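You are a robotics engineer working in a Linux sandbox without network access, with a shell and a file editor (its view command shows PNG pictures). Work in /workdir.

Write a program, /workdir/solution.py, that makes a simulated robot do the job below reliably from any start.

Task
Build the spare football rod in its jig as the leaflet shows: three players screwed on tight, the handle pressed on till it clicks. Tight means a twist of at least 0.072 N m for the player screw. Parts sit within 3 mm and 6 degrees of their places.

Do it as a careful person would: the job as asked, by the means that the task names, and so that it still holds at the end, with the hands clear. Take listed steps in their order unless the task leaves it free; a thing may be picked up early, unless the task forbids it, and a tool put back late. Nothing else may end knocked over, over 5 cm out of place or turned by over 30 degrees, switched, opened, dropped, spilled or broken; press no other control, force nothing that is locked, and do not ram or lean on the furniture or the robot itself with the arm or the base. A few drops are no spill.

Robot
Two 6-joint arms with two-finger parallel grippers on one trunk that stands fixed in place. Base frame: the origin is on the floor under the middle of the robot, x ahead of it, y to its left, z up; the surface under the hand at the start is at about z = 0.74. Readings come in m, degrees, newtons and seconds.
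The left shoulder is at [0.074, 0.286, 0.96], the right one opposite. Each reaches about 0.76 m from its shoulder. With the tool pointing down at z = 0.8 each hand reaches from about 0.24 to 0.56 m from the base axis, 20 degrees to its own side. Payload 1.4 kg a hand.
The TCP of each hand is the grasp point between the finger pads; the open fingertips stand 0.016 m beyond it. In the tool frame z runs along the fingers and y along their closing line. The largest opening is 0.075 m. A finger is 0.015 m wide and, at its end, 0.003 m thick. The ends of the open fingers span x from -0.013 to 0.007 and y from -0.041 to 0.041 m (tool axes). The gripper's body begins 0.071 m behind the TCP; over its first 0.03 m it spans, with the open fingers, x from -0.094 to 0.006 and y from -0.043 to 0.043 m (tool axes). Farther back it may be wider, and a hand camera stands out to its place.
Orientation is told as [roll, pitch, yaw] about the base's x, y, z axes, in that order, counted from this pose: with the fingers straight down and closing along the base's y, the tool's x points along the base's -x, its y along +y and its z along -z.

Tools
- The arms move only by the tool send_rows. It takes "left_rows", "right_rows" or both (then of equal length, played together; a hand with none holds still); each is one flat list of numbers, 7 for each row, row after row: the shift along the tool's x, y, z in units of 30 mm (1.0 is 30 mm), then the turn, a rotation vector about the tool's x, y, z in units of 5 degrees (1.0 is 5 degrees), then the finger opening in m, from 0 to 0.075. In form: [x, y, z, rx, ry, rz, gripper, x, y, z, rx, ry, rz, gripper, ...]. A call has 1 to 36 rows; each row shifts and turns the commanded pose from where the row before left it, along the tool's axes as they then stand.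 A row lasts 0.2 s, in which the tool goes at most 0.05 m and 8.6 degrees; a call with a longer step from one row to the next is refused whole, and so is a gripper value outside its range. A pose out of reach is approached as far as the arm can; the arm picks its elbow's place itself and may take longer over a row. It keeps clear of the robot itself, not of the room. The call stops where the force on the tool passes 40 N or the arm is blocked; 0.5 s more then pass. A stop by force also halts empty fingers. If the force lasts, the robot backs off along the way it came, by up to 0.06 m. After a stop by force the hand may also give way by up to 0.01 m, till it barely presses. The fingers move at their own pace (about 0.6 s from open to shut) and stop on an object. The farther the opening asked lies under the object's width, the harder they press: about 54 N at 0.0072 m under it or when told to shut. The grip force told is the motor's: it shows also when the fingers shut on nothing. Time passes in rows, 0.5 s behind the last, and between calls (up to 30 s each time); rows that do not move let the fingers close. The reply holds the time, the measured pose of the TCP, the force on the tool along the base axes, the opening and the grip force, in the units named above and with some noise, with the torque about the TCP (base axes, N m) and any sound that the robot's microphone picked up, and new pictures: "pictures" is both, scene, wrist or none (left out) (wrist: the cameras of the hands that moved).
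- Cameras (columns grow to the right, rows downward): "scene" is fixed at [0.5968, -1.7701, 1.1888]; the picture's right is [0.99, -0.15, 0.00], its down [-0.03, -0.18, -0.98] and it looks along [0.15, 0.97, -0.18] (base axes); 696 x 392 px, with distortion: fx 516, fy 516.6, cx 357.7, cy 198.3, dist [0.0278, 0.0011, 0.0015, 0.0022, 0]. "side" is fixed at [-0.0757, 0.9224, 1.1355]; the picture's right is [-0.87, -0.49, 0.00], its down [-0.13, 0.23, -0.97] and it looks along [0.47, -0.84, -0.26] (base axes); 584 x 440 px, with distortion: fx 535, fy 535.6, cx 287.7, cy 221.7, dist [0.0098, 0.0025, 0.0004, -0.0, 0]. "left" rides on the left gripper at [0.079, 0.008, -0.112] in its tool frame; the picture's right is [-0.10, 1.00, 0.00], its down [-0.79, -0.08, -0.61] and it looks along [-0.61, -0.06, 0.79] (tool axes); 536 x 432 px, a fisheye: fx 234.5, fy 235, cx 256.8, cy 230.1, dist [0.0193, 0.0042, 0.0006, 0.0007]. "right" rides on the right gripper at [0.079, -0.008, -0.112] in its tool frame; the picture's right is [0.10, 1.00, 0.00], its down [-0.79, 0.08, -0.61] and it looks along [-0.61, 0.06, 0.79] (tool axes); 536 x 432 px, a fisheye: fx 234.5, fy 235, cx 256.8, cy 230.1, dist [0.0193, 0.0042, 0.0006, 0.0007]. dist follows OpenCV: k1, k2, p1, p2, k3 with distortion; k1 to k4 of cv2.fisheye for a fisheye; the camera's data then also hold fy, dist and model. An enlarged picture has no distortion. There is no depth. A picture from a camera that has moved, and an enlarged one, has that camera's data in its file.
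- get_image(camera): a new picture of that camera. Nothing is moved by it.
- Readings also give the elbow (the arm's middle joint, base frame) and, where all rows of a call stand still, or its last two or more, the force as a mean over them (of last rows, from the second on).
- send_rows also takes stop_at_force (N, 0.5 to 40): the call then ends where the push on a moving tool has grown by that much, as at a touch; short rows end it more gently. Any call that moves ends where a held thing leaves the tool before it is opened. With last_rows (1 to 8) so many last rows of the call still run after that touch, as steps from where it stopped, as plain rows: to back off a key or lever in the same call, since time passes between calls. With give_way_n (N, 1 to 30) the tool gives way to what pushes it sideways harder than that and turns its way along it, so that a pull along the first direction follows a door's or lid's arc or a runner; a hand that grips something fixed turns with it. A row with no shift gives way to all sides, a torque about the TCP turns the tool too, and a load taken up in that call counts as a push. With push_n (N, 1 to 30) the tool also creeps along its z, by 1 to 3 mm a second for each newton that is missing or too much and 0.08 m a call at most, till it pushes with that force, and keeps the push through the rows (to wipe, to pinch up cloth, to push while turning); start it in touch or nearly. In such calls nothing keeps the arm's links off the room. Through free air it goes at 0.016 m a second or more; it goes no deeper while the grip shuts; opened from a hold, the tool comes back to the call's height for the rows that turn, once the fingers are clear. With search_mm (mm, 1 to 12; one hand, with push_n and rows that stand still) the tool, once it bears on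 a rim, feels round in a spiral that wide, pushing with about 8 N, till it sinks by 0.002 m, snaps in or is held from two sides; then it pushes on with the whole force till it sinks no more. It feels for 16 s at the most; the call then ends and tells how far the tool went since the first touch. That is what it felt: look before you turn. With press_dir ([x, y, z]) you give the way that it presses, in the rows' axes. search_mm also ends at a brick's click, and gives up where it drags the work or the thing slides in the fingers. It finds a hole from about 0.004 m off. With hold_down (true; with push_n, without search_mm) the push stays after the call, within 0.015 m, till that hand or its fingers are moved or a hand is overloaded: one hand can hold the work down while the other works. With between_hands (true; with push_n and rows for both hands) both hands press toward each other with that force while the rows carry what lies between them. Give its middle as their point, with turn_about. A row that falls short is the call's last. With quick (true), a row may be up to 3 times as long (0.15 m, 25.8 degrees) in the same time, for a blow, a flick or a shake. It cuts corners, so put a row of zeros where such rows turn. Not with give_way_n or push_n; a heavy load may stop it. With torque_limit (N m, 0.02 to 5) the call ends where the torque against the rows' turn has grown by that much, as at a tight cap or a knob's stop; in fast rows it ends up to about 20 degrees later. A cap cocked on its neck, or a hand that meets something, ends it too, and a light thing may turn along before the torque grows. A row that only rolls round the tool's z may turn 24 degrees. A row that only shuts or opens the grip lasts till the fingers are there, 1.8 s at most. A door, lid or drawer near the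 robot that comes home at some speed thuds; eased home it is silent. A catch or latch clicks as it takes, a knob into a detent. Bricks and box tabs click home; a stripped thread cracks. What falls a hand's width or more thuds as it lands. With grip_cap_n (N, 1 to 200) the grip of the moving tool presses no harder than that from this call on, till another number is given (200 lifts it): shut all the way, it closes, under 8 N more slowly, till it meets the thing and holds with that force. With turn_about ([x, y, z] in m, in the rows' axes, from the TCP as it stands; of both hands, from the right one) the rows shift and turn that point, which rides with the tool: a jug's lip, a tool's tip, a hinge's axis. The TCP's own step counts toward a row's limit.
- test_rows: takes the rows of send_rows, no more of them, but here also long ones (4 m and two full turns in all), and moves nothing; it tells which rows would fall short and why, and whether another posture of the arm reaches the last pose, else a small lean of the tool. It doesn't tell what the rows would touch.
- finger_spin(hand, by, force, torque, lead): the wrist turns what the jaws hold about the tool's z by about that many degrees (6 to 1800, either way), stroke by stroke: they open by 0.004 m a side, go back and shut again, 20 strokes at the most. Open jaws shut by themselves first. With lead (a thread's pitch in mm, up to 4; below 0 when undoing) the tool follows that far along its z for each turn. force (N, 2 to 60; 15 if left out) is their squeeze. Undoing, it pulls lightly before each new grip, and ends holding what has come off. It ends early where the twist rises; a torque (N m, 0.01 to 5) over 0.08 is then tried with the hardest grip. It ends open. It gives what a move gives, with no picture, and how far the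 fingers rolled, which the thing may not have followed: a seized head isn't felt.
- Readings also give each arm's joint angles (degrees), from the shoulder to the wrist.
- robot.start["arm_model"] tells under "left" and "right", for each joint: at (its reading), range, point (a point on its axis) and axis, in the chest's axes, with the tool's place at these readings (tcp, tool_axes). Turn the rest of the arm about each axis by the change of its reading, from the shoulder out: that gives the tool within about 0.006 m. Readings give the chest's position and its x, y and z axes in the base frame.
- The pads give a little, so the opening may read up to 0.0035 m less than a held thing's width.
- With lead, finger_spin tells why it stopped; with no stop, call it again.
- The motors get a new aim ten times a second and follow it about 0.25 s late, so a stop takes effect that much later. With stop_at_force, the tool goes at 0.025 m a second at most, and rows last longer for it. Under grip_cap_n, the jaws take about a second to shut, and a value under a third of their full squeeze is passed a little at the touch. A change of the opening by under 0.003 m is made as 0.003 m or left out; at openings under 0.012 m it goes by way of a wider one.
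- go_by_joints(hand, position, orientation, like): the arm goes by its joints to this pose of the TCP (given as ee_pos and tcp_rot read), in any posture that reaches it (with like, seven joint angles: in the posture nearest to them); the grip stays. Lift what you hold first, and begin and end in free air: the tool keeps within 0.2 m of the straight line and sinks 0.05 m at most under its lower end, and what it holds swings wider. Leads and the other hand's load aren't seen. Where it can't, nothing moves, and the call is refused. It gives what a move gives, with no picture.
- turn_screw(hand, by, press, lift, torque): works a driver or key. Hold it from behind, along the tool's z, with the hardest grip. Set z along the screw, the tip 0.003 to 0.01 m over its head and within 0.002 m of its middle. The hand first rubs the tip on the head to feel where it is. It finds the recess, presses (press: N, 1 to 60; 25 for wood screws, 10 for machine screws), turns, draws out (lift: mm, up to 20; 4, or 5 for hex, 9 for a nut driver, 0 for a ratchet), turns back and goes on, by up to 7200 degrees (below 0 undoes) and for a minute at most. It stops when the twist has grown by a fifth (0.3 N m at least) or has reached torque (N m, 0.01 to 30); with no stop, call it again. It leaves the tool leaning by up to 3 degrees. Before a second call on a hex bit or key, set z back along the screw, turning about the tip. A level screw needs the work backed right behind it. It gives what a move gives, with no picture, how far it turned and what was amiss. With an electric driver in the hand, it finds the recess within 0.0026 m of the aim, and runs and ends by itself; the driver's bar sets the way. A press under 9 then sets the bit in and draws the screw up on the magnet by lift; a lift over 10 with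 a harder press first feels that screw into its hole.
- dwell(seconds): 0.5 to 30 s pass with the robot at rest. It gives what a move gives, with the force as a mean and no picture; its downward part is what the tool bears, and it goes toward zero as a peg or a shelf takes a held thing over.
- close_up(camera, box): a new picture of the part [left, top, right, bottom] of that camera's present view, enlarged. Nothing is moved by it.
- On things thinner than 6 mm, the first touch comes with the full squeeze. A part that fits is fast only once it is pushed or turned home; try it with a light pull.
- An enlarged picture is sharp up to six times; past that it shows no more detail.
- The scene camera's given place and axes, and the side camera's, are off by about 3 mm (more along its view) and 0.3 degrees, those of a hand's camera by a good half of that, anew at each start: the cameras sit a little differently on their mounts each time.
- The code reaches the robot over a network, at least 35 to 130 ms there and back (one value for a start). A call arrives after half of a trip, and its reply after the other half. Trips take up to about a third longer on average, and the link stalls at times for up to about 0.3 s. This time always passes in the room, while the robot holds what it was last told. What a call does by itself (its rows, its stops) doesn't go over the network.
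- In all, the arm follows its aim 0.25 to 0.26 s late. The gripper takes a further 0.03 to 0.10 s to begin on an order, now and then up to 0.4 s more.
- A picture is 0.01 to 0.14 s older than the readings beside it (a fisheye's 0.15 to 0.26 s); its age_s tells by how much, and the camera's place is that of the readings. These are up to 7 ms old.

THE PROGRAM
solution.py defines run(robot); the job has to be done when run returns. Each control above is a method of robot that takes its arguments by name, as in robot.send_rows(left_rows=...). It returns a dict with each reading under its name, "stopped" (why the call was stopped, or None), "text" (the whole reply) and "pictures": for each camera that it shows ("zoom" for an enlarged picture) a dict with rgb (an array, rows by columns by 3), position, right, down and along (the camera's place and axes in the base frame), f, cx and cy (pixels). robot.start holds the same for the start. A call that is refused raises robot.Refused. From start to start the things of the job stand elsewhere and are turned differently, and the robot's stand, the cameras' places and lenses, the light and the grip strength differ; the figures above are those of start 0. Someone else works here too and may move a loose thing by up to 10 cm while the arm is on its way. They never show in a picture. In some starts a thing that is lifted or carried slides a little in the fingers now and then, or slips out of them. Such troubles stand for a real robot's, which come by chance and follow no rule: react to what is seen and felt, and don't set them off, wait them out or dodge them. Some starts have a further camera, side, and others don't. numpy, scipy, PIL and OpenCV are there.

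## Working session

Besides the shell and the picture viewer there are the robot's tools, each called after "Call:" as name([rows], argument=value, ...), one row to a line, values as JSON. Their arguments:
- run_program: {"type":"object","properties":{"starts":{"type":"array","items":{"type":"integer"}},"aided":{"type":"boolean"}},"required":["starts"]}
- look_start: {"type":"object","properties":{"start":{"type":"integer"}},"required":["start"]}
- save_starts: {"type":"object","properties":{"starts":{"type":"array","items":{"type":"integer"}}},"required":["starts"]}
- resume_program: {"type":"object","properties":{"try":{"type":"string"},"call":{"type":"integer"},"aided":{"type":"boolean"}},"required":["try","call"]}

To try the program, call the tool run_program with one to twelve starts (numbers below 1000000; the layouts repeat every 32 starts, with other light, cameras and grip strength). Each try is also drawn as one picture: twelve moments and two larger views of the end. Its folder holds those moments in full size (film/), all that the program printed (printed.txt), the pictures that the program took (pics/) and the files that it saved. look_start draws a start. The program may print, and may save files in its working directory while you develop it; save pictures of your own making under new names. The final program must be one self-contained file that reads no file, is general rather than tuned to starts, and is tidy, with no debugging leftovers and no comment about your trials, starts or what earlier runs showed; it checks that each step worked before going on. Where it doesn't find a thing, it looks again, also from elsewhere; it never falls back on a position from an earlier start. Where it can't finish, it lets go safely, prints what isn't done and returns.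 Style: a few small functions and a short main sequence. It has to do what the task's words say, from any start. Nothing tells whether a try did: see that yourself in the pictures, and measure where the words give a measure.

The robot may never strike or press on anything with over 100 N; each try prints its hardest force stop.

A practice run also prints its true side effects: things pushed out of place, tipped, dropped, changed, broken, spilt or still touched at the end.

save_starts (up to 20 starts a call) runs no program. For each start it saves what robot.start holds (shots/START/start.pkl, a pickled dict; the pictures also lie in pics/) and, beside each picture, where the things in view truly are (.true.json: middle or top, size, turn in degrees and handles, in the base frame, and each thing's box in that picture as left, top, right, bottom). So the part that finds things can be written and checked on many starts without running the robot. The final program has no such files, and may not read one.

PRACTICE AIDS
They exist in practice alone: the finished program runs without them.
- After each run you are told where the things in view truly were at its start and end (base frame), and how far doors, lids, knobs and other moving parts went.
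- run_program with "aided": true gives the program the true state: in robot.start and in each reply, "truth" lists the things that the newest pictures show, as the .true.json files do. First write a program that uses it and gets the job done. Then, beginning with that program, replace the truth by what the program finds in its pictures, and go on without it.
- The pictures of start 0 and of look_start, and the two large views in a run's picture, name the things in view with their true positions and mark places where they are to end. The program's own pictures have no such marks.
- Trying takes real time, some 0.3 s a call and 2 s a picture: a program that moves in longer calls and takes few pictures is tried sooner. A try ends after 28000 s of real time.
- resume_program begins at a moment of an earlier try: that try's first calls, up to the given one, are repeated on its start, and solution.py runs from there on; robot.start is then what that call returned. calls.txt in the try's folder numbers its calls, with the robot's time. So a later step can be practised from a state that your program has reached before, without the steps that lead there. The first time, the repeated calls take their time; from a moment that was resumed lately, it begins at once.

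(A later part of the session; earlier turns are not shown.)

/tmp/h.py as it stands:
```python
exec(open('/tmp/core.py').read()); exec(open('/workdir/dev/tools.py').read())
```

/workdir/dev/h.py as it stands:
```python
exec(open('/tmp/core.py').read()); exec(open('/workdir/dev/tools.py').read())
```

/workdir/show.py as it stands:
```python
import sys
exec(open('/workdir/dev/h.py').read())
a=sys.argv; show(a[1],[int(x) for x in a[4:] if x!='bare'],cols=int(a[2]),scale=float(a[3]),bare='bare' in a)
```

```bash
cd /workdir; sed -n 12,50p runs/052_start100/notes.txt | cut -c1-170; echo ...; sed -n 116,152p runs/052_start100/notes.txt | cut -c1-170; echo ...;  sed -n 349,385p runs/052_start100/notes.txt | cut -c1-170; echo; sed -n 417,470p runs/052_start100/notes.txt | cut -c1-170
```

```text
[34] STEP 1 finding the parts clock 33.2 57.1
[51] v18 fix jig 1.00 (1.0 -0.1 -0.6 | 0.0 0.1 -0.2) moved [ 1.  -0.1 -0.6  0.   0.1 -0.2]
[57] v20 fix jig 0.85 (-0.3 0.9 -0.4 | 0.2 0.2 -0.1) moved [-0.3  0.9 -0.4  0.2  0.2 -0.1]
[60] v21 fix jig 0.94 (-2.8 2.1 1.6 | 0.6 0.7 0.4) moved [-2.8  2.1  1.6  0.6  0.7  0.4]
[65] v22 fix jig 0.98 (-0.8 0.9 -0.8 | 0.0 0.2 0.2) moved [-0.8  0.9 -0.8  0.   0.2  0.2]
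[68] v23 fix jig 1.00 (-0.4 -0.3 -0.0 | 0.1 0.1 -0.2) moved [-0.4 -0.3 -0.   0.1  0.1 -0.2]
[71] v24 fix jig 0.98 (1.0 1.2 -0.6 | 0.2 -0.1 0.2) moved [ 1.   1.2 -0.6  0.2 -0.1  0.2]
[74] v25 fix jig 1.00 (-0.9 1.2 -0.7 | 0.1 0.0 -0.1) moved [-0.9  1.2 -0.7  0.1  0.  -0.1]
[80] v27 fix jig 1.00 (-0.8 2.4 -4.0 | 0.6 -0.0 -0.1) moved [-0.8  2.4 -4.   0.6 -0.  -0.1]
[80] block (154.7 66.7 -21.5 | -0.3 -0.2 89.5) 0.7622745752110914
[80] block (54.2 -482.4 25.6 | -0.4 0.6 0.1) 0.9731543624161074
[80] block (-62.1 -330.2 -22.9 | 0.0 0.3 0.2) 1.0
[85] v28 near screw 0.81 (55.6 -427.8 -39.2 | 0.0 4.3 144.0) moved [-0.5  3.3 -0.   0.   0.   0. ]
[85] v28 refine screw 0.67 (56.1 -427.7 -39.2 | -0.2 4.4 142.0) moved [-0.3 -0.4 -0.  -0.   0.  -2. ]
[88] v29 near screw 0.73 (126.9 -325.1 -39.2 | 0.0 4.3 -84.0) moved [ 0.1  1.5  0.   0.3  0.  -4. ]
[88] v29 refine screw 0.68 (126.5 -325.5 -39.2 | 0.1 4.4 -82.3) moved [ 0.4 -0.5 -0.   0.   0.   1.7]
[91] v30 fix jig 0.96 (1.5 1.2 -0.8 | -0.1 0.5 -0.3) moved [ 1.5  1.2 -0.8 -0.1  0.5 -0.3]
[91] v30 near screw 0.82 (73.0 -158.4 -39.2 | 0.0 4.4 -48.0) moved [ 1.   0.4  0.1  0.   0.  -0. ]
[91] v30 refine screw 0.83 (72.7 -158.8 -39.2 | 0.2 4.3 -45.6) moved [ 0.2 -0.5 -0.   0.   0.   2.4]
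[91] STEP 2 the left back half clock 155.0 169.3
[91]    jig (0.0 0.0 0.0 | 0.0 0.0 0.0)
[91]    rrod (154.7 66.7 -21.5 | -0.3 -0.2 89.5)
[91]    leaflet (215.7 -32.0 -44.0 | 0.0 0.0 -5.0)
[91]    back (-188.5 225.0 -30.0 | 0.0 0.0 112.0)
[91]    back (-127.0 37.5 -30.0 | 0.0 0.0 -24.0)
[91]    back (-167.5 384.0 -30.0 | 0.0 0.0 104.0)
[91]    front (-164.5 -258.0 -44.0 | 0.0 0.0 -88.0)
[91]    front (-115.0 -81.0 -44.0 | 0.0 0.0 -16.0)
[91]    front (-59.5 -474.0 -44.0 | 0.0 0.0 -56.0)
[91]    handle (59.0 -327.0 -28.5 | 0.0 0.0 117.0)
[91]    driver (-44.5 393.0 -29.0 | 0.0 0.0 -12.0)
[91]    tblock (54.2 -482.4 25.6 | -0.4 0.6 0.1)
[91]    sblock (-62.1 -330.2 -22.9 | 0.0 0.3 0.2)
[91]    screw (72.7 -158.8 -39.2 | 0.2 4.3 -45.6)
[91]    screw (56.1 -427.7 -39.2 | -0.2 4.4 142.0)
[91]    screw (126.5 -325.5 -39.2 | 0.1 4.4 -82.3)
[97] v31 fix jig 1.00 (-0.4 -1.0 -0.3 | -0.1 0.1 -0.1) moved [-0.4 -1.  -0.3 -0.1  0.1 -0.1]
[97] v31 refine back 0.84 (-126.9 38.9 -29.6 | 0.4 -0.6 -20.4) moved [-0.5  1.3  0.4  0.4 -0.6  3.6]
[97] PLAN 0.0 left back (-126.9 38.9 -29.6 | 0.4 -0.6 -20.4) grip (-18.4 0.0 10.5 | 0.0 -5.0 0.0) 0.046 to (0.0 190.0 0.0 | 0.0 0.0 0.0) True
...
[182] STEP 5 making way for the rod clock 298.3 179.4
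[188] v55 refine handle 0.99 (59.1 -325.3 -27.4 | 0.2 -0.0 116.4) moved [ 1.5 -0.8  1.1  0.2 -0.  -0.6]
[188] v55 refine sblock 1.00 (-58.8 -330.4 -22.3 | 0.1 0.4 0.3) moved [ 3.3 -0.3  0.6  0.   0.1  0.1]
[191] v56 fix jig 0.98 (-2.0 1.3 -1.7 | -0.3 0.3 0.4) moved [-2.   1.3 -1.7 -0.3  0.3  0.4]
[191] v56 refine handle 0.98 (58.5 -325.2 -27.1 | 0.3 -0.4 116.0) moved [ 0.3  0.4  0.4  0.  -0.4 -0.4]
[194] v57 refine handle 0.99 (57.9 -330.1 -27.8 | 0.8 -0.1 115.6) moved [-4.1  2.7 -0.7  0.6  0.2 -0.4]
[197] v58 fix jig 0.94 (1.6 -0.4 0.5 | 0.0 0.5 -0.1) moved [ 1.6 -0.4  0.5  0.   0.5 -0.1]
[197] v58 refine handle 0.97 (58.3 -325.2 -28.0 | -0.5 -0.6 116.3) moved [ 4.3 -2.5 -0.2 -1.3 -0.5  0.7]
[197] bore 0.991664180755615
[197] PLAN 5.3 right handle (58.3 -325.2 -28.0 | -0.5 -0.6 116.3) grip (23.5 -0.0 8.1 | 0.0 -20.0 180.0) 0.047 to (85.0 -350.0 -28.5 | 0.0 0.0 120.0) False
[201] v59 refine handle 0.99 (57.6 -325.5 -28.7 | 0.4 -0.3 116.3) moved [ 0.1  0.8 -0.6  0.9  0.3  0. ]
[203] v60 refine handle 0.94 (57.8 -325.7 -29.0 | 0.4 -0.2 115.9) moved [-0.3 -0.1 -0.3  0.   0.1 -0.4]
[210] grip off [ 0.9  0.1 -0.1 -0.  -0.3  0.2] q [ 13.  57.  69.  47. -21.  77.]
[211] width 0.0308
[220] STEP 6 the rod clock 305.3 353.5
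[223] v61 refine rrod 0.69 (155.9 67.9 -22.2 | -0.3 -0.2 89.4) moved [ 1.2 -1.2 -0.7  0.  -0.1 -0.1]
[223] PLAN 3.1 left rrod (155.9 67.9 -22.2 | -0.3 -0.2 89.4) grip (-36.0 5.4 7.8 | 35.0 0.0 180.0) 0.024 to (0.0 0.0 0.0 | 0.0 0.0 90.0) True
[229] v62 refine rrod 0.45 (153.3 67.0 -21.8 | -0.3 -0.2 89.5) moved [-1.   2.6  0.4 -0.   0.1  0.1]
[229] v62 fix jig 0.98 (-0.8 -0.5 0.1 | -0.0 0.1 0.0) moved [-0.8 -0.5  0.1 -0.   0.1  0. ]
[231] v63 refine rrod 0.89 (154.9 66.6 -22.1 | -0.3 -0.3 89.2) moved [-1.3  1.1  0.2 -0.  -0.  -0.2]
[233] grip off [ 0.8 -0.4 -0.8  0.   0.2 -0.1] q [-23.  66.  61.  20.  11.  69.]
[234] width 0.0157
[240] STOPPED stopped in row 9 (left hand): the held thing left the tool; the commanded pose is now the measured one
[241] TROUBLE the rod the arm was stopped: stopped in row 9 (left hand): the held thing left the tool; the commanded pose is now the measured one
[242] STEP 106 the rod clock 390.6 365.0
[247] v64 fix jig 0.89 (-0.4 -1.5 -1.4 | -0.2 0.1 0.2) moved [-0.4 -1.5 -1.4 -0.2  0.1  0.2]
[250] v65 fix jig 0.94 (1.3 0.4 1.3 | 0.3 0.5 -0.3) moved [ 1.3  0.4  1.3  0.3  0.5 -0.3]
[253] v66 fix jig 0.99 (-0.4 1.4 0.7 | 0.2 0.3 -0.0) moved [-0.4  1.4  0.7  0.2  0.3 -0. ]
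[258] v67 fix jig 0.94 (-0.5 -0.6 -1.5 | -0.2 -0.3 -0.2) moved [-0.5 -0.6 -1.5 -0.2 -0.3 -0.2]
[261] v68 fix jig 1.00 (1.4 -0.8 -0.7 | 0.2 -0.0 0.2) moved [ 1.4 -0.8 -0.7  0.2 -0.   0.2]
[264] v69 fix jig 0.97 (-1.0 0.9 -1.5 | 0.4 0.4 -0.1) moved [-1.   0.9 -1.5  0.4  0.4 -0.1]
[264] through (122.7 42.7 -37.0 | -0.0 0.0 89.4) [0.85 0.92 0.88 0.88 0.9  0.91 0.82 0.91 0.86 0.89 0.9  0.91]
[264] through (122.6 42.6 -36.9 | 0.1 -0.0 89.4) [0.77 0.91 0.8  0.77 0.85 0.89 0.79 0.9  0.86 0.88 0.91 0.92]
[264] through (122.4 42.5 -36.7 | 0.1 -0.1 89.5) [0.68 0.87 0.83 0.74 0.87 0.9  0.79 0.9  0.86 0.89 0.9  0.89]
[264] through (122.2 42.4 -36.5 | 0.1 -0.2 89.6) [0.69 0.85 0.82 0.75 0.85 0.89 0.79 0.88 0.84 0.9  0.89 0.88]
[271] roll 21 -1.25 102.47226
[271] v72 refine rod 1.00 (122.7 41.4 -37.0 | 23.9 0.0 89.4) moved [-0.1 -0.   0.1  2.9 -0.   0. ]
...
[602] STEP 11 setting the right screw clock 976.6 919.3
[607] v149 near screw 0.81 (126.4 -330.1 -39.2 | 0.0 4.3 -82.3) moved [ 4.4 -0.7  0.4 -0.1 -0.  -0. ]
[607] v149 refine screw 0.65 (126.6 -330.4 -39.2 | -0.0 4.4 -82.3) moved [ 0.4  0.2  0.   0.   0.  -0. ]
[607] PLAN 20.8 right screw (126.6 -330.4 -39.2 | -0.0 4.4 -82.3) grip (1.3 -2.7 13.6 | 10.3 -14.2 -1.8) 0.0191 to (-122.5 -247.0 -39.2 | 0.0 4.3 -60.0) False
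[611] v150 refine screw 0.60 (126.4 -325.0 -38.8 | 0.3 4.3 -78.4) moved [-5.4  0.5 -0.   0.  -0.   3.9]
[611] v150 near screw 0.96 (126.1 -325.1 -39.2 | -0.0 4.4 -78.3) moved [-5.3  0.2 -0.4 -0.3 -0.   4. ]
[611] v150 refine screw 0.64 (126.5 -325.2 -39.2 | -0.0 4.3 -78.4) moved [ 0.2  0.4 -0.  -0.  -0.  -0.1]
[614] v151 refine screw 0.68 (126.5 -325.5 -39.3 | -0.0 4.4 -78.6) moved [ 0.3 -0.   0.   0.   0.  -0.2]
[618] grip off [-0.4 -0.5 -1.3 -0.2 -0.5 -0.2] q [  6.  68.  49.  50. -11.  84.]
[620] width 0.0
[620] TROUBLE setting the right screw the fingers did not shut on it
[623] STEP 111 setting the right screw clock 982.8 1015.2
[626] v152 near screw 0.14 (130.9 -356.9 -39.2 | -0.0 4.3 153.4) moved [  31.7   -1.9    0.8    9.7    0.  -127.6]
[629] v153 near screw 0.31 (60.5 -352.8 -39.2 | 0.0 4.3 109.4) moved [  13.8  -70.1   -0.6   13.1    0.  -171.5]
[629] v153 near screw 0.00 (22.5 -249.7 -9.2 | 0.0 4.3 101.4) moved [-96.8 -87.   21.1 -13.7  -0.  179.5]
[632] v154 near screw 0.19 (53.0 -322.7 -39.2 | 0.0 4.4 -74.6) moved [-17.1 -71.5  -2.9  -0.3  -0.    4. ]
[632] v154 near screw 0.00 (22.5 -249.7 -9.2 | 0.0 4.3 101.4) moved [-96.8 -87.   21.1 -13.7  -0.  179.5]
[635] v155 near screw 0.45 (127.8 -360.6 -39.2 | 0.0 4.4 133.4) moved [  34.7   -5.7    1.    11.2    0.  -147.6]
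[635] v155 near screw 0.15 (28.8 -225.7 -9.2 | 0.0 4.3 -18.6) moved [-119.   -76.    19.4   -4.5   -0.    59.8]
[638] v156 near screw 0.19 (66.8 -346.1 -39.2 | 0.0 4.4 133.4) moved [   8.5  -62.6   -1.    11.2    0.  -147.6]
[638] v156 near screw 0.00 (22.5 -249.7 -9.2 | 0.0 4.3 101.4) moved [-96.8 -87.   21.1 -13.7  -0.  179.5]
[638] TROUBLE setting the right screw it is not where it was
[639] STEP 211 setting the right screw clock 982.8 1034.9
[642] v157 near screw 0.85 (56.6 -426.3 -39.2 | 0.0 4.3 142.0) moved [ 0.5 -1.4  0.   0.2 -0.   0. ]
[642] v157 refine screw 0.78 (57.0 -425.6 -39.2 | -0.0 4.4 141.7) moved [ 0.1 -0.8 -0.  -0.   0.  -0.3]
[642] v157 refine tblock 1.00 (55.0 -480.5 26.7 | -0.0 0.3 0.0) moved [ 3.1 -0.4  1.4  0.4 -0.1 -0.2]
[642] PLAN 22.0 right screw (57.0 -425.6 -39.2 | -0.0 4.4 141.7) grip (28.7 -2.8 15.4 | -12.2 -35.0 -172.2) 0.0231 to (-65.0 -455.0 -39.2 | 0.0 4.3 90.0) False
[646] v158 refine screw 0.58 (56.4 -427.0 -39.2 | 0.0 4.4 142.4) moved [-0.4  1.5 -0.  -0.  -0.   0.7]
[646] v158 near screw 0.41 (61.4 -431.1 -39.2 | 0.0 4.4 141.7) moved [-6.9  1.5 -0.5  0.  -0.   0. ]
[646] v158 refine screw 0.61 (59.5 -429.6 -39.5 | 0.0 4.4 142.3) moved [ 2.5  0.  -0.1  0.   0.   0.5]
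[649] v159 refine screw 0.71 (56.3 -426.6 -39.9 | 0.0 4.3 142.0) moved [ 4.4 -0.4 -0.1 -0.  -0.  -0.3]
[654] grip off [-0.5 -0.9 -1.5  0.2 -0.3 -0.4] q [  8.  45. 101.   6. -35.  34.]
[656] width 0.0025
[668] v160 near screw 0.64 (-69.0 -459.5 -39.2 | 0.0 4.3 90.0) moved [-4.5  4.  -0.3  0.   0.   0. ]
[668] v160 refine screw 0.71 (-66.9 -459.1 -39.2 | 0.3 4.3 93.6) moved [ 0.4 -2.1 -0.   0.   0.   3.6]
[668] v160 refine sblock 1.00 (-61.6 -331.1 -22.6 | 0.1 0.4 0.0) moved [ 0.9 -3.2 -0.  -0.  -0.  -0.1]
[668] v160 refine tblock 1.00 (52.6 -480.2 26.7 | -0.0 0.3 -0.0) moved [-2.4  0.3 -0.  -0.   0.  -0. ]

[715] STEP 12 setting the middle screw clock 982.8 1143.4
[727] v171 fix jig 0.83 (-0.9 0.5 -0.6 | 0.0 0.3 0.1) moved [-0.9  0.5 -0.6  0.   0.3  0.1]
[730] v172 fix jig 0.92 (-1.2 0.4 -1.3 | -0.1 0.1 0.1) moved [-1.2  0.4 -1.3 -0.1  0.1  0.1]
[736] v174 fix jig 0.97 (1.2 0.2 2.9 | 0.3 0.3 -0.2) moved [ 1.2  0.2  2.9  0.3  0.3 -0.2]
[739] v175 fix jig 0.97 (-0.7 2.6 2.6 | 0.5 0.2 -0.0) moved [-0.7  2.6  2.6  0.5  0.2 -0. ]
[742] v176 fix jig 0.92 (-0.3 3.2 1.0 | 0.8 0.2 0.2) moved [-0.3  3.2  1.   0.8  0.2  0.2]
[748] v177 fix jig 0.97 (0.1 0.7 -0.3 | 0.1 -0.1 -0.0) moved [ 0.1  0.7 -0.3  0.1 -0.1 -0. ]
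[751] v178 fix jig 0.97 (0.4 -0.6 0.6 | -0.1 0.0 0.1) moved [ 0.4 -0.6  0.6 -0.1  0.   0.1]
[754] v179 fix jig 0.95 (0.0 2.4 -2.0 | 0.5 0.1 -0.1) moved [ 0.   2.4 -2.   0.5  0.1 -0.1]
[765] v182 near screw 0.22 (59.6 -350.8 -39.2 | -0.0 4.3 108.0) moved [  4.9   6.6   0.4   2.1   0.  -27.9]
[768] v183 near screw 0.01 (123.0 -358.0 -39.2 | 0.0 4.3 88.0) moved [  4.8   1.6   0.4   3.    0.  -39.9]
[771] v184 near screw 0.00 (69.4 -349.4 -39.2 | 0.0 4.4 -76.0) moved [-20.1  -2.9  -1.5   0.3   0.   -4. ]
[778] v185 fix jig 0.99 (0.8 -1.6 -0.1 | 0.1 0.1 0.2) moved [ 0.8 -1.6 -0.1  0.1  0.1  0.2]
[778] v185 near screw 0.41 (-93.6 151.9 -9.2 | -0.0 4.3 76.0) moved [-58.5 -38.1  -4.4  -5.8   0.   75.8]
[778] v185 near screw 0.00 (-106.5 87.0 -39.2 | -0.0 4.3 92.0) moved [ -69.  -103.   -35.3   -7.     0.    91.7]
[781] v186 fix jig 0.99 (-0.3 -1.3 0.8 | -0.3 -0.1 -0.2) moved [-0.3 -1.3  0.8 -0.3 -0.1 -0.2]
[781] v186 near screw 0.47 (-86.4 -58.7 -9.2 | 0.0 4.4 -100.0) moved [-51.2 -58.7  -3.9   7.6  -0.  -99.7]
[781] v186 near screw 0.00 (-115.0 -110.0 -39.2 | 0.0 4.4 -180.0) moved [ -77.5 -110.   -36.    13.7   -0.  -179.5]
[784] v187 fix jig 0.99 (-1.2 -0.9 0.2 | -0.2 0.2 -0.1) moved [-1.2 -0.9  0.2 -0.2  0.2 -0.1]
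[784] v187 near screw 0.47 (-94.1 -148.9 -9.2 | 0.0 4.3 -76.0) moved [-59.   41.1  -4.5   5.8   0.  -75.8]
[784] v187 near screw 0.13 (47.1 -314.6 -39.2 | 0.0 4.3 104.0) moved [  84.2 -124.6  -23.7   -7.9    0.   103.7]
[784] TROUBLE setting the middle screw the part was not found
[785] STEP 112 setting the middle screw clock 1270.5 1253.5
[802] v192 fix jig 0.96 (0.1 -0.7 -0.8 | -0.1 0.4 0.1) moved [ 0.1 -0.7 -0.8 -0.1  0.4  0.1]
[808] v194 fix jig 0.98 (0.6 -1.4 0.2 | 0.1 -0.1 -0.0) moved [ 0.6 -1.4  0.2  0.1 -0.1 -0. ]
[811] v195 fix jig 1.00 (0.5 2.6 4.6 | 0.6 -0.6 0.4) moved [ 0.5  2.6  4.6  0.6 -0.6  0.4]
[814] v196 fix jig 0.99 (0.1 0.8 3.4 | 0.7 -0.5 -0.1) moved [ 0.1  0.8  3.4  0.7 -0.5 -0.1]
[824] v198 fix jig 0.99 (0.6 1.1 -5.9 | 1.0 -0.2 0.1) moved [ 0.6  1.1 -5.9  1.  -0.2  0.1]
[827] v199 fix jig 0.97 (1.2 0.3 -1.1 | 0.3 -0.0 0.1) moved [ 1.2  0.3 -1.1  0.3 -0.   0.1]
[833] v201 fix jig 1.00 (-0.4 0.8 -1.6 | 0.2 -0.0 -0.0) moved [-0.4  0.8 -1.6  0.2 -0.  -0. ]
[838] v202 near screw 0.06 (124.0 -360.0 -39.2 | 0.0 4.3 88.0) moved [  1.3   3.6   0.1   4.2   0.  -55.8]
[841] v203 near screw 0.07 (67.5 -346.1 -39.2 | 0.0 4.3 132.0) moved [ 3.3 -9.9  0.3 -1.5  0.  19.9]
[844] v204 near screw 0.04 (62.2 -354.1 -39.2 | -0.0 4.3 -44.0) moved [-19.8   6.1  -1.5  -0.3   0.    4. ]
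[847] v205 fix jig 0.79 (0.3 1.4 3.1 | 0.7 0.1 -0.1) moved [ 0.3  1.4  3.1  0.7  0.1 -0.1]
[847] v205 near screw 0.71 (-90.4 280.1 -9.2 | 0.0 4.3 -8.0) moved [-55.2  90.1  -4.2   0.6  -0.   -8. ]
[847] v205 refine screw 0.75 (-92.3 285.8 -8.9 | 0.7 4.3 0.9) moved [-2.7  5.4  0.1 -0.  -0.   8.9]
[850] v206 fix jig 0.94 (-0.2 -0.5 2.2 | 0.1 0.5 0.1) moved [-0.2 -0.5  2.2  0.1  0.5  0.1]
[853] v207 fix jig 0.90 (-0.4 -0.1 0.5 | 0.2 0.4 -0.0) moved [-0.4 -0.1  0.5  0.2  0.4 -0. ]
[858] v208 fix jig 1.00 (0.1 1.5 -2.8 | 0.6 0.1 0.2) moved [ 0.1  1.5 -2.8  0.6  0.1  0.2]
[858] v208 near screw 0.13 (-95.4 251.0 -9.2 | -0.0 4.3 76.9) moved [ -3.7 -34.8  -0.2  -6.3   0.5  75.7]
[861] v209 fix jig 0.96 (0.1 1.0 -1.4 | 0.3 0.1 0.2) moved [ 0.1  1.  -1.4  0.3  0.1  0.2]
[861] v209 near screw 0.34 (-86.6 236.2 -9.2 | 0.0 4.3 -103.1) moved [   4.9  -49.7    0.6    7.4   -0.6 -103.7]
[861] v209 near screw 0.00 (-112.9 312.6 -39.2 | 0.0 4.3 -115.1) moved [ -17.9   26.8  -32.1    8.3   -0.6 -115.7]
[864] v210 fix jig 0.96 (-0.9 2.4 -3.2 | 0.7 0.0 -0.2) moved [-0.9  2.4 -3.2  0.7  0.  -0.2]
[864] v210 near screw 0.30 (34.6 251.3 -9.2 | 0.0 4.4 124.9) moved [125.9 -36.5   9.6  -9.7   0.8 123.6]
[864] v210 near screw 0.01 (-9.4 348.8 -39.2 | -0.0 4.3 24.9) moved [ 85.9  61.3 -24.7  -2.5   0.2  23.9]
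[867] v211 fix jig 0.99 (1.8 -0.3 -1.0 | 0.2 -0.1 0.2) moved [ 1.8 -0.3 -1.   0.2 -0.1  0.2]
[867] v211 near screw 0.36 (-74.1 256.4 -9.2 | 0.0 4.3 128.9) moved [ 17.7 -29.7   1.4 -10.    0.8 127.6]
[867] v211 near screw 0.00 (-172.3 175.8 -39.2 | 0.0 4.3 -179.1) moved [ -79.3 -109.1  -35.1  -13.6    1.1  179.5]
[870] v212 fix jig 0.97 (-2.1 0.5 -2.5 | 0.4 0.3 -0.3) moved [-2.1  0.5 -2.5  0.4  0.3 -0.3]
[870] v212 near screw 0.24 (-85.1 255.8 -9.2 | -0.0 4.3 28.9) moved [  6.6 -30.1   0.5  -2.8   0.2  27.9]
[870] v212 near screw 0.09 (-95.6 214.6 -39.2 | 0.0 4.3 84.9) moved [ -2.2 -71.5 -29.7  -6.9   0.5  83.7]
[870] TROUBLE setting the middle screw it is not where it was
[871] STEP 212 setting the middle screw clock 1419.6 1391.2
```

View /workdir/runs/052_start100/film.png

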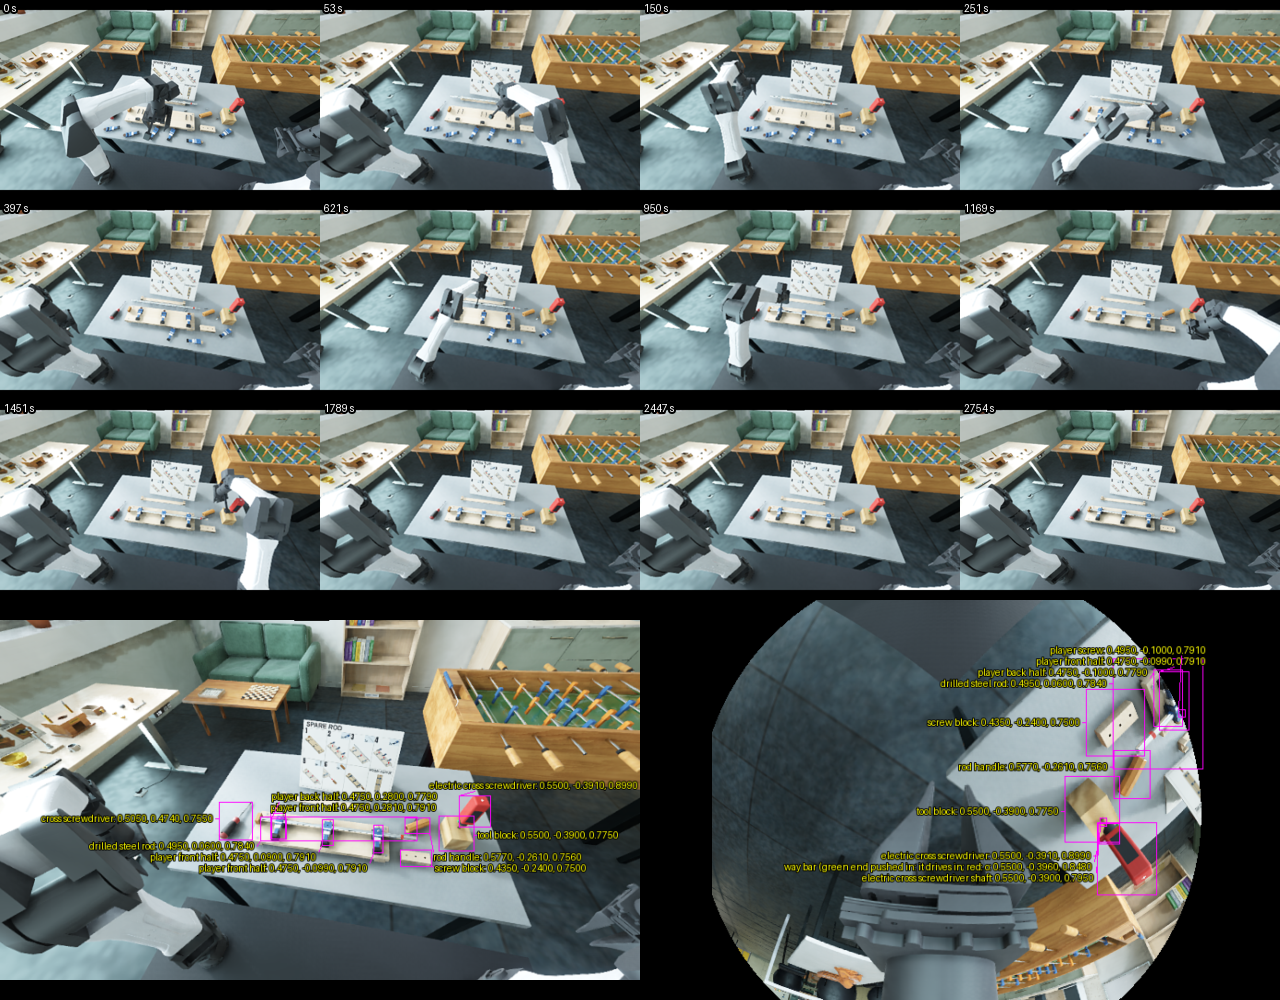

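```bash
cd /workdir; python3 show.py 052_start100 3 0.6 151 152 153 154 155 156 bare
```

```text
(no output)
```

View /tmp/a.png

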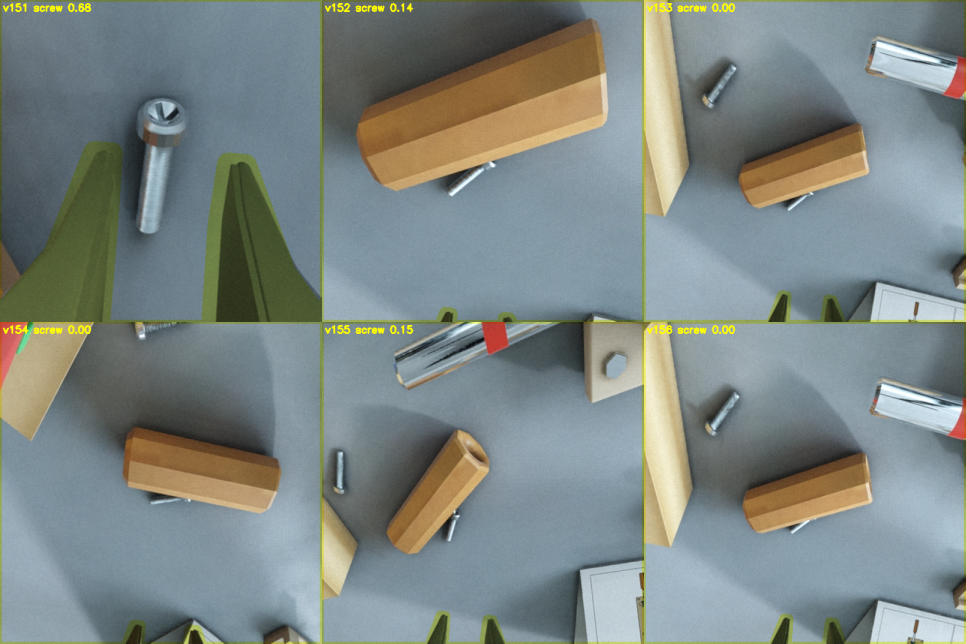

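```bash
cd /workdir; grep -n -E "TROUBLE|STOPPED|STEP|PUSH|PLAN" runs/052_start106/notes.txt | sed -n 18,70p | cut -c1-200; echo; grep -n -E "TROUBLE|STOPPED|STEP|PUSH|PLAN" runs/052_start103/notes.txt | cut -c1-200 | head -50
```

```text
197:[322] PLAN 1.0 left front (-140.6 -203.7 -43.7 | -0.6 -0.7 -60.5) grip (-21.1 0.0 22.0 | 0.0 -15.0 0.0) 0.046 to (0.0 0.0 0.0 | 0.0 0.0 0.0) True
200:[329] TROUBLE the middle front half it is not where it was
201:[332] STEP 109 the middle front half clock 537.3 523.5
209:[341] PLAN 1.6 left front (-163.8 -126.5 -44.2 | 0.1 0.1 -59.7) grip (-22.5 0.0 22.1 | 0.0 -20.0 0.0) 0.046 to (0.0 0.0 0.0 | 0.0 0.0 0.0) True
226:[369] STEP 10 setting the left screw clock 599.4 564.2
230:[374] PLAN 11.2 right screw (-200.6 -282.0 -39.2 | -0.1 4.3 70.4) grip (2.5 0.0 11.4 | 0.0 -4.3 0.0) 0.025 to (-153.0 -147.5 -39.2 | 0.0 4.4 30.0) False
241:[396] PLAN 0.0 left screw (-151.6 -150.7 -39.2 | -0.1 4.3 32.8) grip (0.6 0.0 12.4 | 0.0 26.3 180.0) 0.021 to (0.0 190.0 45.0 | 180.0 66.0 -60.0) True
277:[440] STEP 11 setting the right screw clock 707.6 651.3
282:[445] PLAN 12.2 right screw (-42.1 -413.9 -39.2 | -0.0 4.4 167.3) grip (8.8 -0.0 12.8 | 0.0 -25.6 180.0) 0.025 to (-115.0 -395.0 -39.2 | 0.0 4.3 90.0) False
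292:[471] PLAN 0.0 right screw (-121.7 -395.0 -39.3 | -0.2 4.4 83.7) grip (0.6 0.0 12.4 | 0.0 26.3 180.0) 0.021 to (0.0 -190.0 45.0 | 180.0 66.0 -30.0) True
331:[510] STEP 12 setting the middle screw clock 714.1 811.4
346:[522] TROUBLE setting the middle screw it is not where it was
347:[523] STEP 112 setting the middle screw clock 714.1 826.2
387:[610] TROUBLE setting the middle screw it is not where it was
388:[611] STEP 212 setting the middle screw clock 962.7 980.5
418:[688] TROUBLE setting the middle screw it is not where it was
419:[689] STEP 312 setting the middle screw clock 1099.9 1117.6
454:[771] TROUBLE setting the middle screw it is not where it was
455:[772] STEP 412 setting the middle screw clock 1236.6 1267.1
489:[856] PLAN 4.2 left screw (-73.2 262.7 -9.2 | 0.0 4.3 -152.5) grip (5.7 -0.0 12.1 | 0.0 9.4 180.0) 0.021 to (0.0 0.0 45.0 | 180.0 66.0 -60.0) True
493:[868] STOPPED stopped in row 11 (left hand): the held thing left the tool; the commanded pose is now the measured one
494:[869] TROUBLE setting the middle screw the arm was stopped: stopped in row 11 (left hand): the held thing left the tool; the commanded pose is now the measured one
495:[870] STEP 512 setting the middle screw clock 1434.3 1373.2
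510:[882] TROUBLE setting the middle screw it is not where it was
511:[883] STEP 612 setting the middle screw clock 1449.3 1373.2
541:[955] TROUBLE setting the middle screw it is not where it was
542:[956] STEP 712 setting the middle screw clock 1539.0 1575.8
569:[1022] TROUBLE setting the middle screw it is not where it was
570:[1023] STEP 812 setting the middle screw clock 1656.4 1688.9
607:[1115] TROUBLE setting the middle screw it is not where it was
608:[1116] STEP 912 setting the middle screw clock 1850.9 1869.0
637:[1183] TROUBLE setting the middle screw it is not where it was
638:[1184] STEP 1012 setting the middle screw clock 1944.6 1978.4
675:[1268] PLAN 21.8 right screw (76.2 -205.2 -39.2 | 0.4 4.4 -107.3) grip (28.2 -0.0 13.9 | 0.0 -30.7 180.0) 0.021 to (-140.0 55.0 -39.2 | 0.0 4.3 -90.0) False
682:[1300] PLAN 0.0 left screw (-141.8 57.3 -39.2 | 0.1 4.3 -88.2) grip (0.6 0.0 12.4 | 0.0 26.3 180.0) 0.021 to (0.0 0.0 45.0 | 180.0 66.0 -60.0) True
717:[1343] STEP 13 tightening the left screw clock 2232.1 2170.6
794:[1503] STEP 14 tightening the right screw clock 2591.9 2170.6
871:[1737] STEP 15 tightening the middle screw clock 2596.8 3051.9
956:[1948] STEP 16 the handle clock 3482.9 3058.4
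964:[1962] PLAN 18.3 right handle (57.2 -363.2 -27.5 | 0.7 -0.2 87.5) grip (-17.3 2.1 7.9 | 0.0 -30.0 -165.0) 0.0447 to (60.0 -380.0 -28.5 | 0.0 0.0 180.0) False
974:[1992] PLAN 0.0 right handle (57.0 -379.6 -27.6 | 0.2 4.4 -178.1) grip (13.5 -0.0 8.1 | 0.0 -20.0 180.0) 0.047 to (-0.0 -384.0 0.0 | 0.0 0.0 90.0) True
1002:[2031] PUSH 0 [-48.4   1.4  -0.6   0.2  -0.3   0.2] [-0.3, -0.7, -0.9] 
1003:[2032] PUSH 2 [-38.5   1.5  -1.    0.2  -1.5   0.4] [-2.9, -1.5, 0.5] 
1004:[2033] PUSH 2 [-29.    1.1   0.5   0.   -1.7   0.8] [-3.7, -0.9, -1.2] 
1005:[2034] PUSH 2 [-18.8   0.9   0.5  -0.   -1.7   0.9] [-3.2, -1.3, -1.1] 
1006:[2035] PUSH 2 [-8.4  1.3  0.5  0.  -1.6  0.8] [-4.7, -0.3, -1.4] 
1007:[2036] PUSH 2 [ 0.2  1.1  0.5  0.2 -1.5  0.7] [-4.4, -2.5, -1.5] 
1008:[2037] PUSH 2 [ 1.6  1.4  1.   0.5 -0.8  0.1] [-4.9, -4.0, -2.0] 
1009:[2038] PUSH 4 [ 3.2  0.8  1.1  0.4 -0.9 -0.1] [-2.2, -4.5, -0.9] 
1010:[2039] PUSH 6 [ 4.   1.6  0.4  0.5 -0.9 -0.2] [-4.5, -7.6, -0.5] 
1011:[2040] PUSH 8 [ 5.6  1.5  0.7  0.7 -1.  -0.1] [-4.5, -9.2, -0.6] 
1012:[2041] PUSH 10 [ 7.1  1.3  0.6  0.6 -1.1 -0.1] [-5.5, -12.2, -1.2] 
1013:[2042] PUSH 12 [ 8.3  1.3  0.9  0.5 -1.1 -0.2] [-0.2, -12.5, -1.0] 

1:[0] STEP 0 finding the jig clock 0.0 0.0
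12:[34] STEP 1 finding the parts clock 35.0 51.4
30:[91] STEP 2 the left back half clock 146.5 163.9
48:[96] PLAN 0.0 left back (-165.4 372.8 -30.1 | 0.1 -0.6 90.4) grip (-18.4 0.0 10.5 | 0.0 -5.0 0.0) 0.046 to (0.0 190.0 0.0 | 0.0 0.0 0.0) True
65:[121] STEP 3 the right back half clock 205.6 172.8
68:[124] PLAN 9.5 left back (-111.7 90.0 -30.5 | -0.0 -0.1 73.1) grip (-25.0 0.0 10.9 | 0.0 -30.0 0.0) 0.038 to (0.0 -190.0 0.0 | 0.0 0.0 0.0) True
124:[197] TROUBLE the right back half it did not go in
125:[206] STEP 103 the right back half clock 296.6 172.8
127:[209] PLAN 2.0 left back (-188.0 -229.7 -28.0 | -0.2 -2.1 -89.8) grip (-23.8 0.0 11.0 | 0.0 -25.0 0.0) 0.046 to (0.0 -190.0 0.0 | 0.0 0.0 0.0) True
144:[236] STEP 4 the middle back half clock 332.9 172.8
146:[239] PUSH OUT left (160.9 -44.3 -31.1 | -0.6 -1.2 -90.4) (185.3 -24.2 -28.4 | 35.6 -10.2 -112.2) [-1.    0.01  0.  ]
150:[254] TROUBLE the middle back half no hand gets at it
151:[255] STEP 104 the middle back half clock 361.8 172.8
154:[257] TROUBLE the middle back half no hand gets at it
155:[258] STEP 204 the middle back half clock 365.5 172.8
158:[260] TROUBLE the middle back half no hand gets at it
159:[261] STEP 304 the middle back half clock 369.1 172.8
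177:[316] TROUBLE the middle back half the part was not found
178:[317] STEP 404 the middle back half clock 462.7 420.6
196:[374] TROUBLE the middle back half the part was not found
197:[375] STEP 504 the middle back half clock 555.4 514.7
215:[432] TROUBLE the middle back half the part was not found
216:[433] STEP 604 the middle back half clock 656.0 617.0
234:[488] TROUBLE the middle back half the part was not found
235:[489] STEP 704 the middle back half clock 738.7 703.5
253:[544] TROUBLE the middle back half the part was not found
254:[545] STEP 804 the middle back half clock 834.0 791.8
272:[602] TROUBLE the middle back half the part was not found
273:[603] STEP 904 the middle back half clock 926.3 885.6
291:[660] TROUBLE the middle back half the part was not found
292:[661] STEP 1004 the middle back half clock 1025.7 986.0
310:[716] TROUBLE the middle back half the part was not found
311:[717] STEP 1104 the middle back half clock 1107.5 1073.3
329:[772] TROUBLE the middle back half the part was not found
```

```bash
cd /workdir; sed -n 1,215p src/h_build.py
```

```text
# ---------------------------------------------------------------- the halves and the rod

def astray(arm, half, goal):
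    """How far a half's corners lie from their places; what the camera tells along its line of sight counts for less."""
    corners = np.array([(-70, 0, 0), (10, 15, 0), (10, -15, 0)]) * MM
    off, ray = apply(half.T, corners) - apply(goal, corners), unit(apply(goal, corners) - apply(arm.tool, CAMERA))
    return np.linalg.norm(off - 0.65 * ray * (off * ray).sum(1, keepdims=True), axis=1).max()


def is_seated(arm, half, goal, tolerance):
    return astray(arm, half, goal) < tolerance and np.degrees(np.arccos(min(half.T[2, 2], 1))) < 1.7


def nest_view(y):
    return round_about((-0.02, y, BOARD), 0.06)


def seat(bench, arm, goal):
    """Sets a held half down on its place again and again, each time with a better aim, till it sinks in."""
    half, miss = arm.held, np.zeros(6)
    bench.travel(arm, arm.joints(shift(z=HOVER) @ goal @ inv(arm.hold)))
    for n in range(17):
        view = arm.look(np.vstack([around(half), nest_view(goal[1, 3])]))
        check_hold(bench, arm, view, sliding(arm))
        bench.fix(arm, view)
        note('seen', n, mm(inv(goal) @ half.T), 'astray %.1f' % (astray(arm, half, goal) * 1000))
        if is_seated(arm, half, goal, (1.5 + 0.1 * n) * MM):
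            return
        aim = goal @ twist(-miss * FLAT) @ shift(z=(10 if n == 0 else max(-4 - n, -10)) * MM)
        miss += max(0.6 / (1 + n / 2), 0.3) * (arm.peck(aim, arm.hold, 23 * MM * Z) - miss)
    raise Trouble('it did not go in')


def place_half(bench, shape, y):
    arm, goal = fetch(bench, shape, shift(y=y)[None])
    half = arm.held
    seat(bench, arm, goal)
    let_go(arm, goal)
    view = arm.look(np.vstack([around(half), nest_view(y)]))
    bench.fix(arm, view)
    found = refine(bench, view, half, doubt(2, 2))
    note('END', mm(inv(goal) @ half.T), 'astray %.1f' % (astray(arm, half, goal) * 1000))
    if not found or not is_seated(arm, half, goal, 2.2 * MM):
        raise Trouble('it does not lie in its nest')
    half.T, half.placed = goal, True


def is_under(relief, thing):
    return relief.room(relief.wide, apply(thing.T, thing.skin()) + round_about(0, 0.012)[:, None] + 0.015 * Z).min() < -0.01


def clear_way(bench):
    """Moves the parts that lie where the rod's end will stand over them."""
    rod = Thing(ROD, ROD_HOME)
    relief = Relief([rod])
    for shape, goals in ((FRONT, shift(y=np.array(NESTS))), (SCREW, screw_goals(NESTS[2], 30)), (HANDLE, handle_goals())):
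        for thing in bench.loose(shape) * 3:
            if is_under(relief, thing):
                bench.busy = thing
                move(bench, thing, goals, [rod])


def seek_rod(bench):
    """Looks where the rod lies now; if it is not in its rest where it was, the table is looked over afresh."""
    for rod in bench.all(ROD):
        find_loose_rod(bench, rod)
        return rod
    if bench.lacks(RESTING_ROD):
        survey(bench)
    for rod, side in itertools.product(bench.all(RESTING_ROD), (ABOVE, RIGHT, NEARSIDE)):
        if refine(bench, bench.look_at(apply(rod.T, -0.23 * X), 0.22, 0.1, side), rod, doubt((5, 7, 1), (0.2, 0.2, 1))):
            return rod
    bench.things = bench.but(*bench.all(RESTING_ROD))
    raise Trouble('the rod is not where it was')


def take_rod(bench, rod):
    """Takes the rod up, with a grip that rolls its holes as far up as one grip can on the way to the grooves; gives the arm."""
    roll = np.degrees(np.arctan2(rod.T[2, 1], rod.T[2, 2]))
    for T in rod.T @ turn(X, -roll * np.array([0, 0.35, 0.7, 1])):
        rod.T = T
        cost, arm, n, *_ = plan(bench, rod, ROD_HOME[None])
        if np.isfinite(cost):
            note('plan', arm, rod, n, ROD_HOME, True, cost)
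            take(bench, arm, rod, n)
            if rod.shape is RESTING_ROD:
                rod.shape = ROD
                bench.add(ROD_REST, rod.T)
            return arm
    raise Trouble('no grip was found for it')


def lower_rod(bench, arm, goal):
    """Brings the held rod over the grooves, corrects its aim a few times and sets it down."""
    miss = np.zeros(6)
    carry_over(arm, goal)
    for n, height in enumerate((16, 12, 12, -1)):
        hold, view = arm.hold, arm.look(nest_view(0))
        with contextlib.suppress(Trouble):
            check_hold(bench, arm, view, sliding(arm))
            bench.fix(arm, view)
        note('hold', mm(inv(hold) @ arm.hold))
        arm.hold = hold @ shift(x=(inv(hold) @ arm.hold)[0, 3])
        miss += 0.8 / (1 + n / 2) * (arm.peck(shift(z=height * MM) @ goal @ twist(-miss), arm.hold, 20 * MM * Z) - miss)
        note('peck', n, mm(inv(goal) @ arm.held.T), 'miss', (miss * 1000)[:3].round(1))


def lay_rod(bench):
    """Lays the rod in the grooves, a little short of the stop, and slides it home."""
    rod = seek_rod(bench)
    arm = take_rod(bench, rod)
    middle = apply(arm.hold, -30 * MM * X)
    arm.send([arm.aim] * 3, load=np.array([4.2 * Z, middle]))
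    lower_rod(bench, arm, shift(y=-6 * MM) @ ROD_HOME)
    for force, y in (((0, 0, -2), -6), ((0, 4, -1), -1), ((0, 10, -1), 2), ((0, 2, -1), 0.5)):
        arm.send([arm.joints(shift(y=y * MM) @ ROD_HOME @ inv(arm.hold))] * 5, load=np.array([force, middle]))
        note('push', force, mm(inv(ROD_HOME) @ rod.T))
    let_go(arm, ROD_HOME)
    found = any(shows_hole(bench, bench.look_at(y * Y, 0.16, 0.06), rod) for y in NESTS[1::-1])
    note('END', mm(inv(ROD_HOME) @ rod.T))
    if not found or abs(rod.T[1, 3]) > 1.2 * MM or apart(rod.T, ROD_HOME)[1] > 9:
        raise Trouble('its holes do not stand over the nests')
    rod.T, rod.placed = ROD_HOME, True


# ---------------------------------------------------------------- the screws

FACE, HEAD = 14 * MM, 2 * MM * X
STANDOUT, PITCH, SNUG, TWIST = 4.32 * MM, 0.8 * MM, 88, 0.165


def screw_goals(y, lean):
    """A screw that stands over a player's hole, turned this way and that, with its tip leaning away from the hand's camera."""
    return shift(y=y, z=FACE + 31 * MM) @ turn(Z, np.arange(120, 241, 15.0)) @ turn(Y, 90 + lean)


def least_tilt(bench, arm, y):
    """How far a hand has to lean to reach over a player's hole."""
    relief = Relief(bench.but(arm.held))
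    return next((tilt for tilt in range(6, 40, 2) if strain(arm, relief, screw_goals(y, tilt) @ ALONG_SCREW, 8 * MM).min() < 3), 40)


def slant(arm):
    """How far a held screw points off the fingers, toward the camera."""
    return np.degrees(np.arctan2(arm.hold[0, 0], arm.hold[2, 0]))


def swung(arm, angle):
    """The hold on a screw that has swung round its head by this much more."""
    pivot = pose(p=apply(arm.hold, HEAD))
    return pivot @ turn(Y, angle) @ inv(pivot) @ arm.hold


def at_edge(arm, y, tilt, angle, gap=0):
    """The tool's pose in which the held screw, at this slant, touches the board's far edge."""
    lean, hands = np.radians(angle - tilt), hand_at(np.zeros(3), 0, tilt)
    out = np.where(lean > 0, 29 * np.sin(lean), 20 * np.tan(lean)) + 2.4 + gap
    return shift(BOARD_FAR[0] + out * MM, y, BOARD + np.minimum(29 * np.cos(np.maximum(lean, 0)) - 8, 19) * MM) @ pose(p=-apply(hands, [apply(arm.hold, HEAD)])[..., 0, :]) @ hands


def swing(bench, arm, y, steep):
    """Pushes a held screw against the board's far edge, so that it swings between the pads till its slant is nearly `steep`."""
    relief, screw = Relief(bench.but(arm.held)), arm.held
    ys, tilts = (a.ravel() for a in np.meshgrid(np.arange(-0.2, 0.26, 0.015), np.arange(20, 46, 5.0)))
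    starts, ends = at_edge(arm, ys, tilts, slant(arm), 8), at_edge(arm, ys, tilts, steep)
    cost = sum(strain(arm, relief, tools, arm.width) for tools in (starts, ends)) + 10 * np.abs(ys - y) + np.abs(slant(arm) - tilts - 15) / 5
    cost += 50 * (relief.room(relief.easy, apply(starts @ arm.hold, screw.skin()) + round_about(0, 0.002)[:, None, None]).min(0) < 0)
    if cost.min() > 50:
        raise Trouble("no free place was found at the board's edge")
    start, end, miss = starts[cost.argmin()], ends[cost.argmin()], 3 * MM * X
    bench.travel(arm, arm.joints(shift(z=HOVER) @ start))
    bench.fix(arm, arm.look(round_about((-0.02, ys[cost.argmin()], BOARD), 0.12)))
    arm.glide(start, step=0.006)
    arm.grip(0, force=12)
    for _ in range(8):
        arm.glide(pose(p=-miss) @ end, step=0.004)
        head = apply(screw.T, HEAD)
        x, _, z = apply(inv(arm.tool), [BOARD_FAR[0] + 2.4 * MM, head[1], BOARD - MM]) - apply(arm.hold, HEAD)
        note('swing', ((head - apply(end @ arm.hold, HEAD)) / MM).round(1), (miss / MM).round(1), np.degrees(np.arctan2(x, z)).round(1), arm.reply[arm.hand + '_force'], arm.width, arm.reply[arm.hand + '_grip_force'])
        if np.degrees(np.arctan2(x, z)) < steep + 8:
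            break
        miss += (4 * MM, 0, 0.7 * (head - apply(end @ arm.hold, HEAD))[2])
    arm.hold = swung(arm, np.degrees(np.arctan2(x, z)) - slant(arm))
    arm.glide(shift(x=6 * MM) @ end, step=0.004)
    arm.grip(0)
    arm.rise(HOVER * Z)
    note('swung', slant(arm), place_text(arm.hold))


def player_seen(bench, arm, view, y, screw):
    """Where a player shows in the view, as against its nest. A front that has been pushed off its place has to be set again."""
    front, sure = min(bench.all(FRONT), key=lambda front: apart(front.T, shift(y=y))[0]), bench.fix(arm, view)
    T, share, _ = fit(view, FRONT, shift(y=y), doubt((1, 1 if screw.placed else 6, 0.5), (0.5, 0.5, 1)) * (1 if sure else 4), [screw])
    note('refine', view, front, T, share)
    if sure and not screw.placed and (share < 0.4 or abs(T[1, 3] - y) > 5 * MM):
        front.T, front.placed = T, False
        bench.done.discard((place_half, FRONT, y))
        raise Trouble('the player is not in its nest')
    return T @ shift(y=-y) if share > 0.4 else np.eye(4)


def depth(arm, tip):
    return FACE - (arm.tool @ tip)[2, 3]


def sink(arm, tip, y):
    """Presses a screw that stands in a front's hole on through the rod. The front is loose on the rod:
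    the screw draws it to and fro till their holes line up. Says whether it went through."""
    over = shift(y=y - (arm.tool @ tip)[1, 3], z=depth(arm, tip) - 13 * MM) @ arm.tool
    for sway in (0, 3, -3, 6, -6, 9, -9):
        arm.glide(shift(y=sway * MM) @ over, step=0.002)
        note('sway', sway, mm(shift(y=-y, z=-FACE) @ arm.tool @ tip))
        if depth(arm, tip) > 10 * MM:
```

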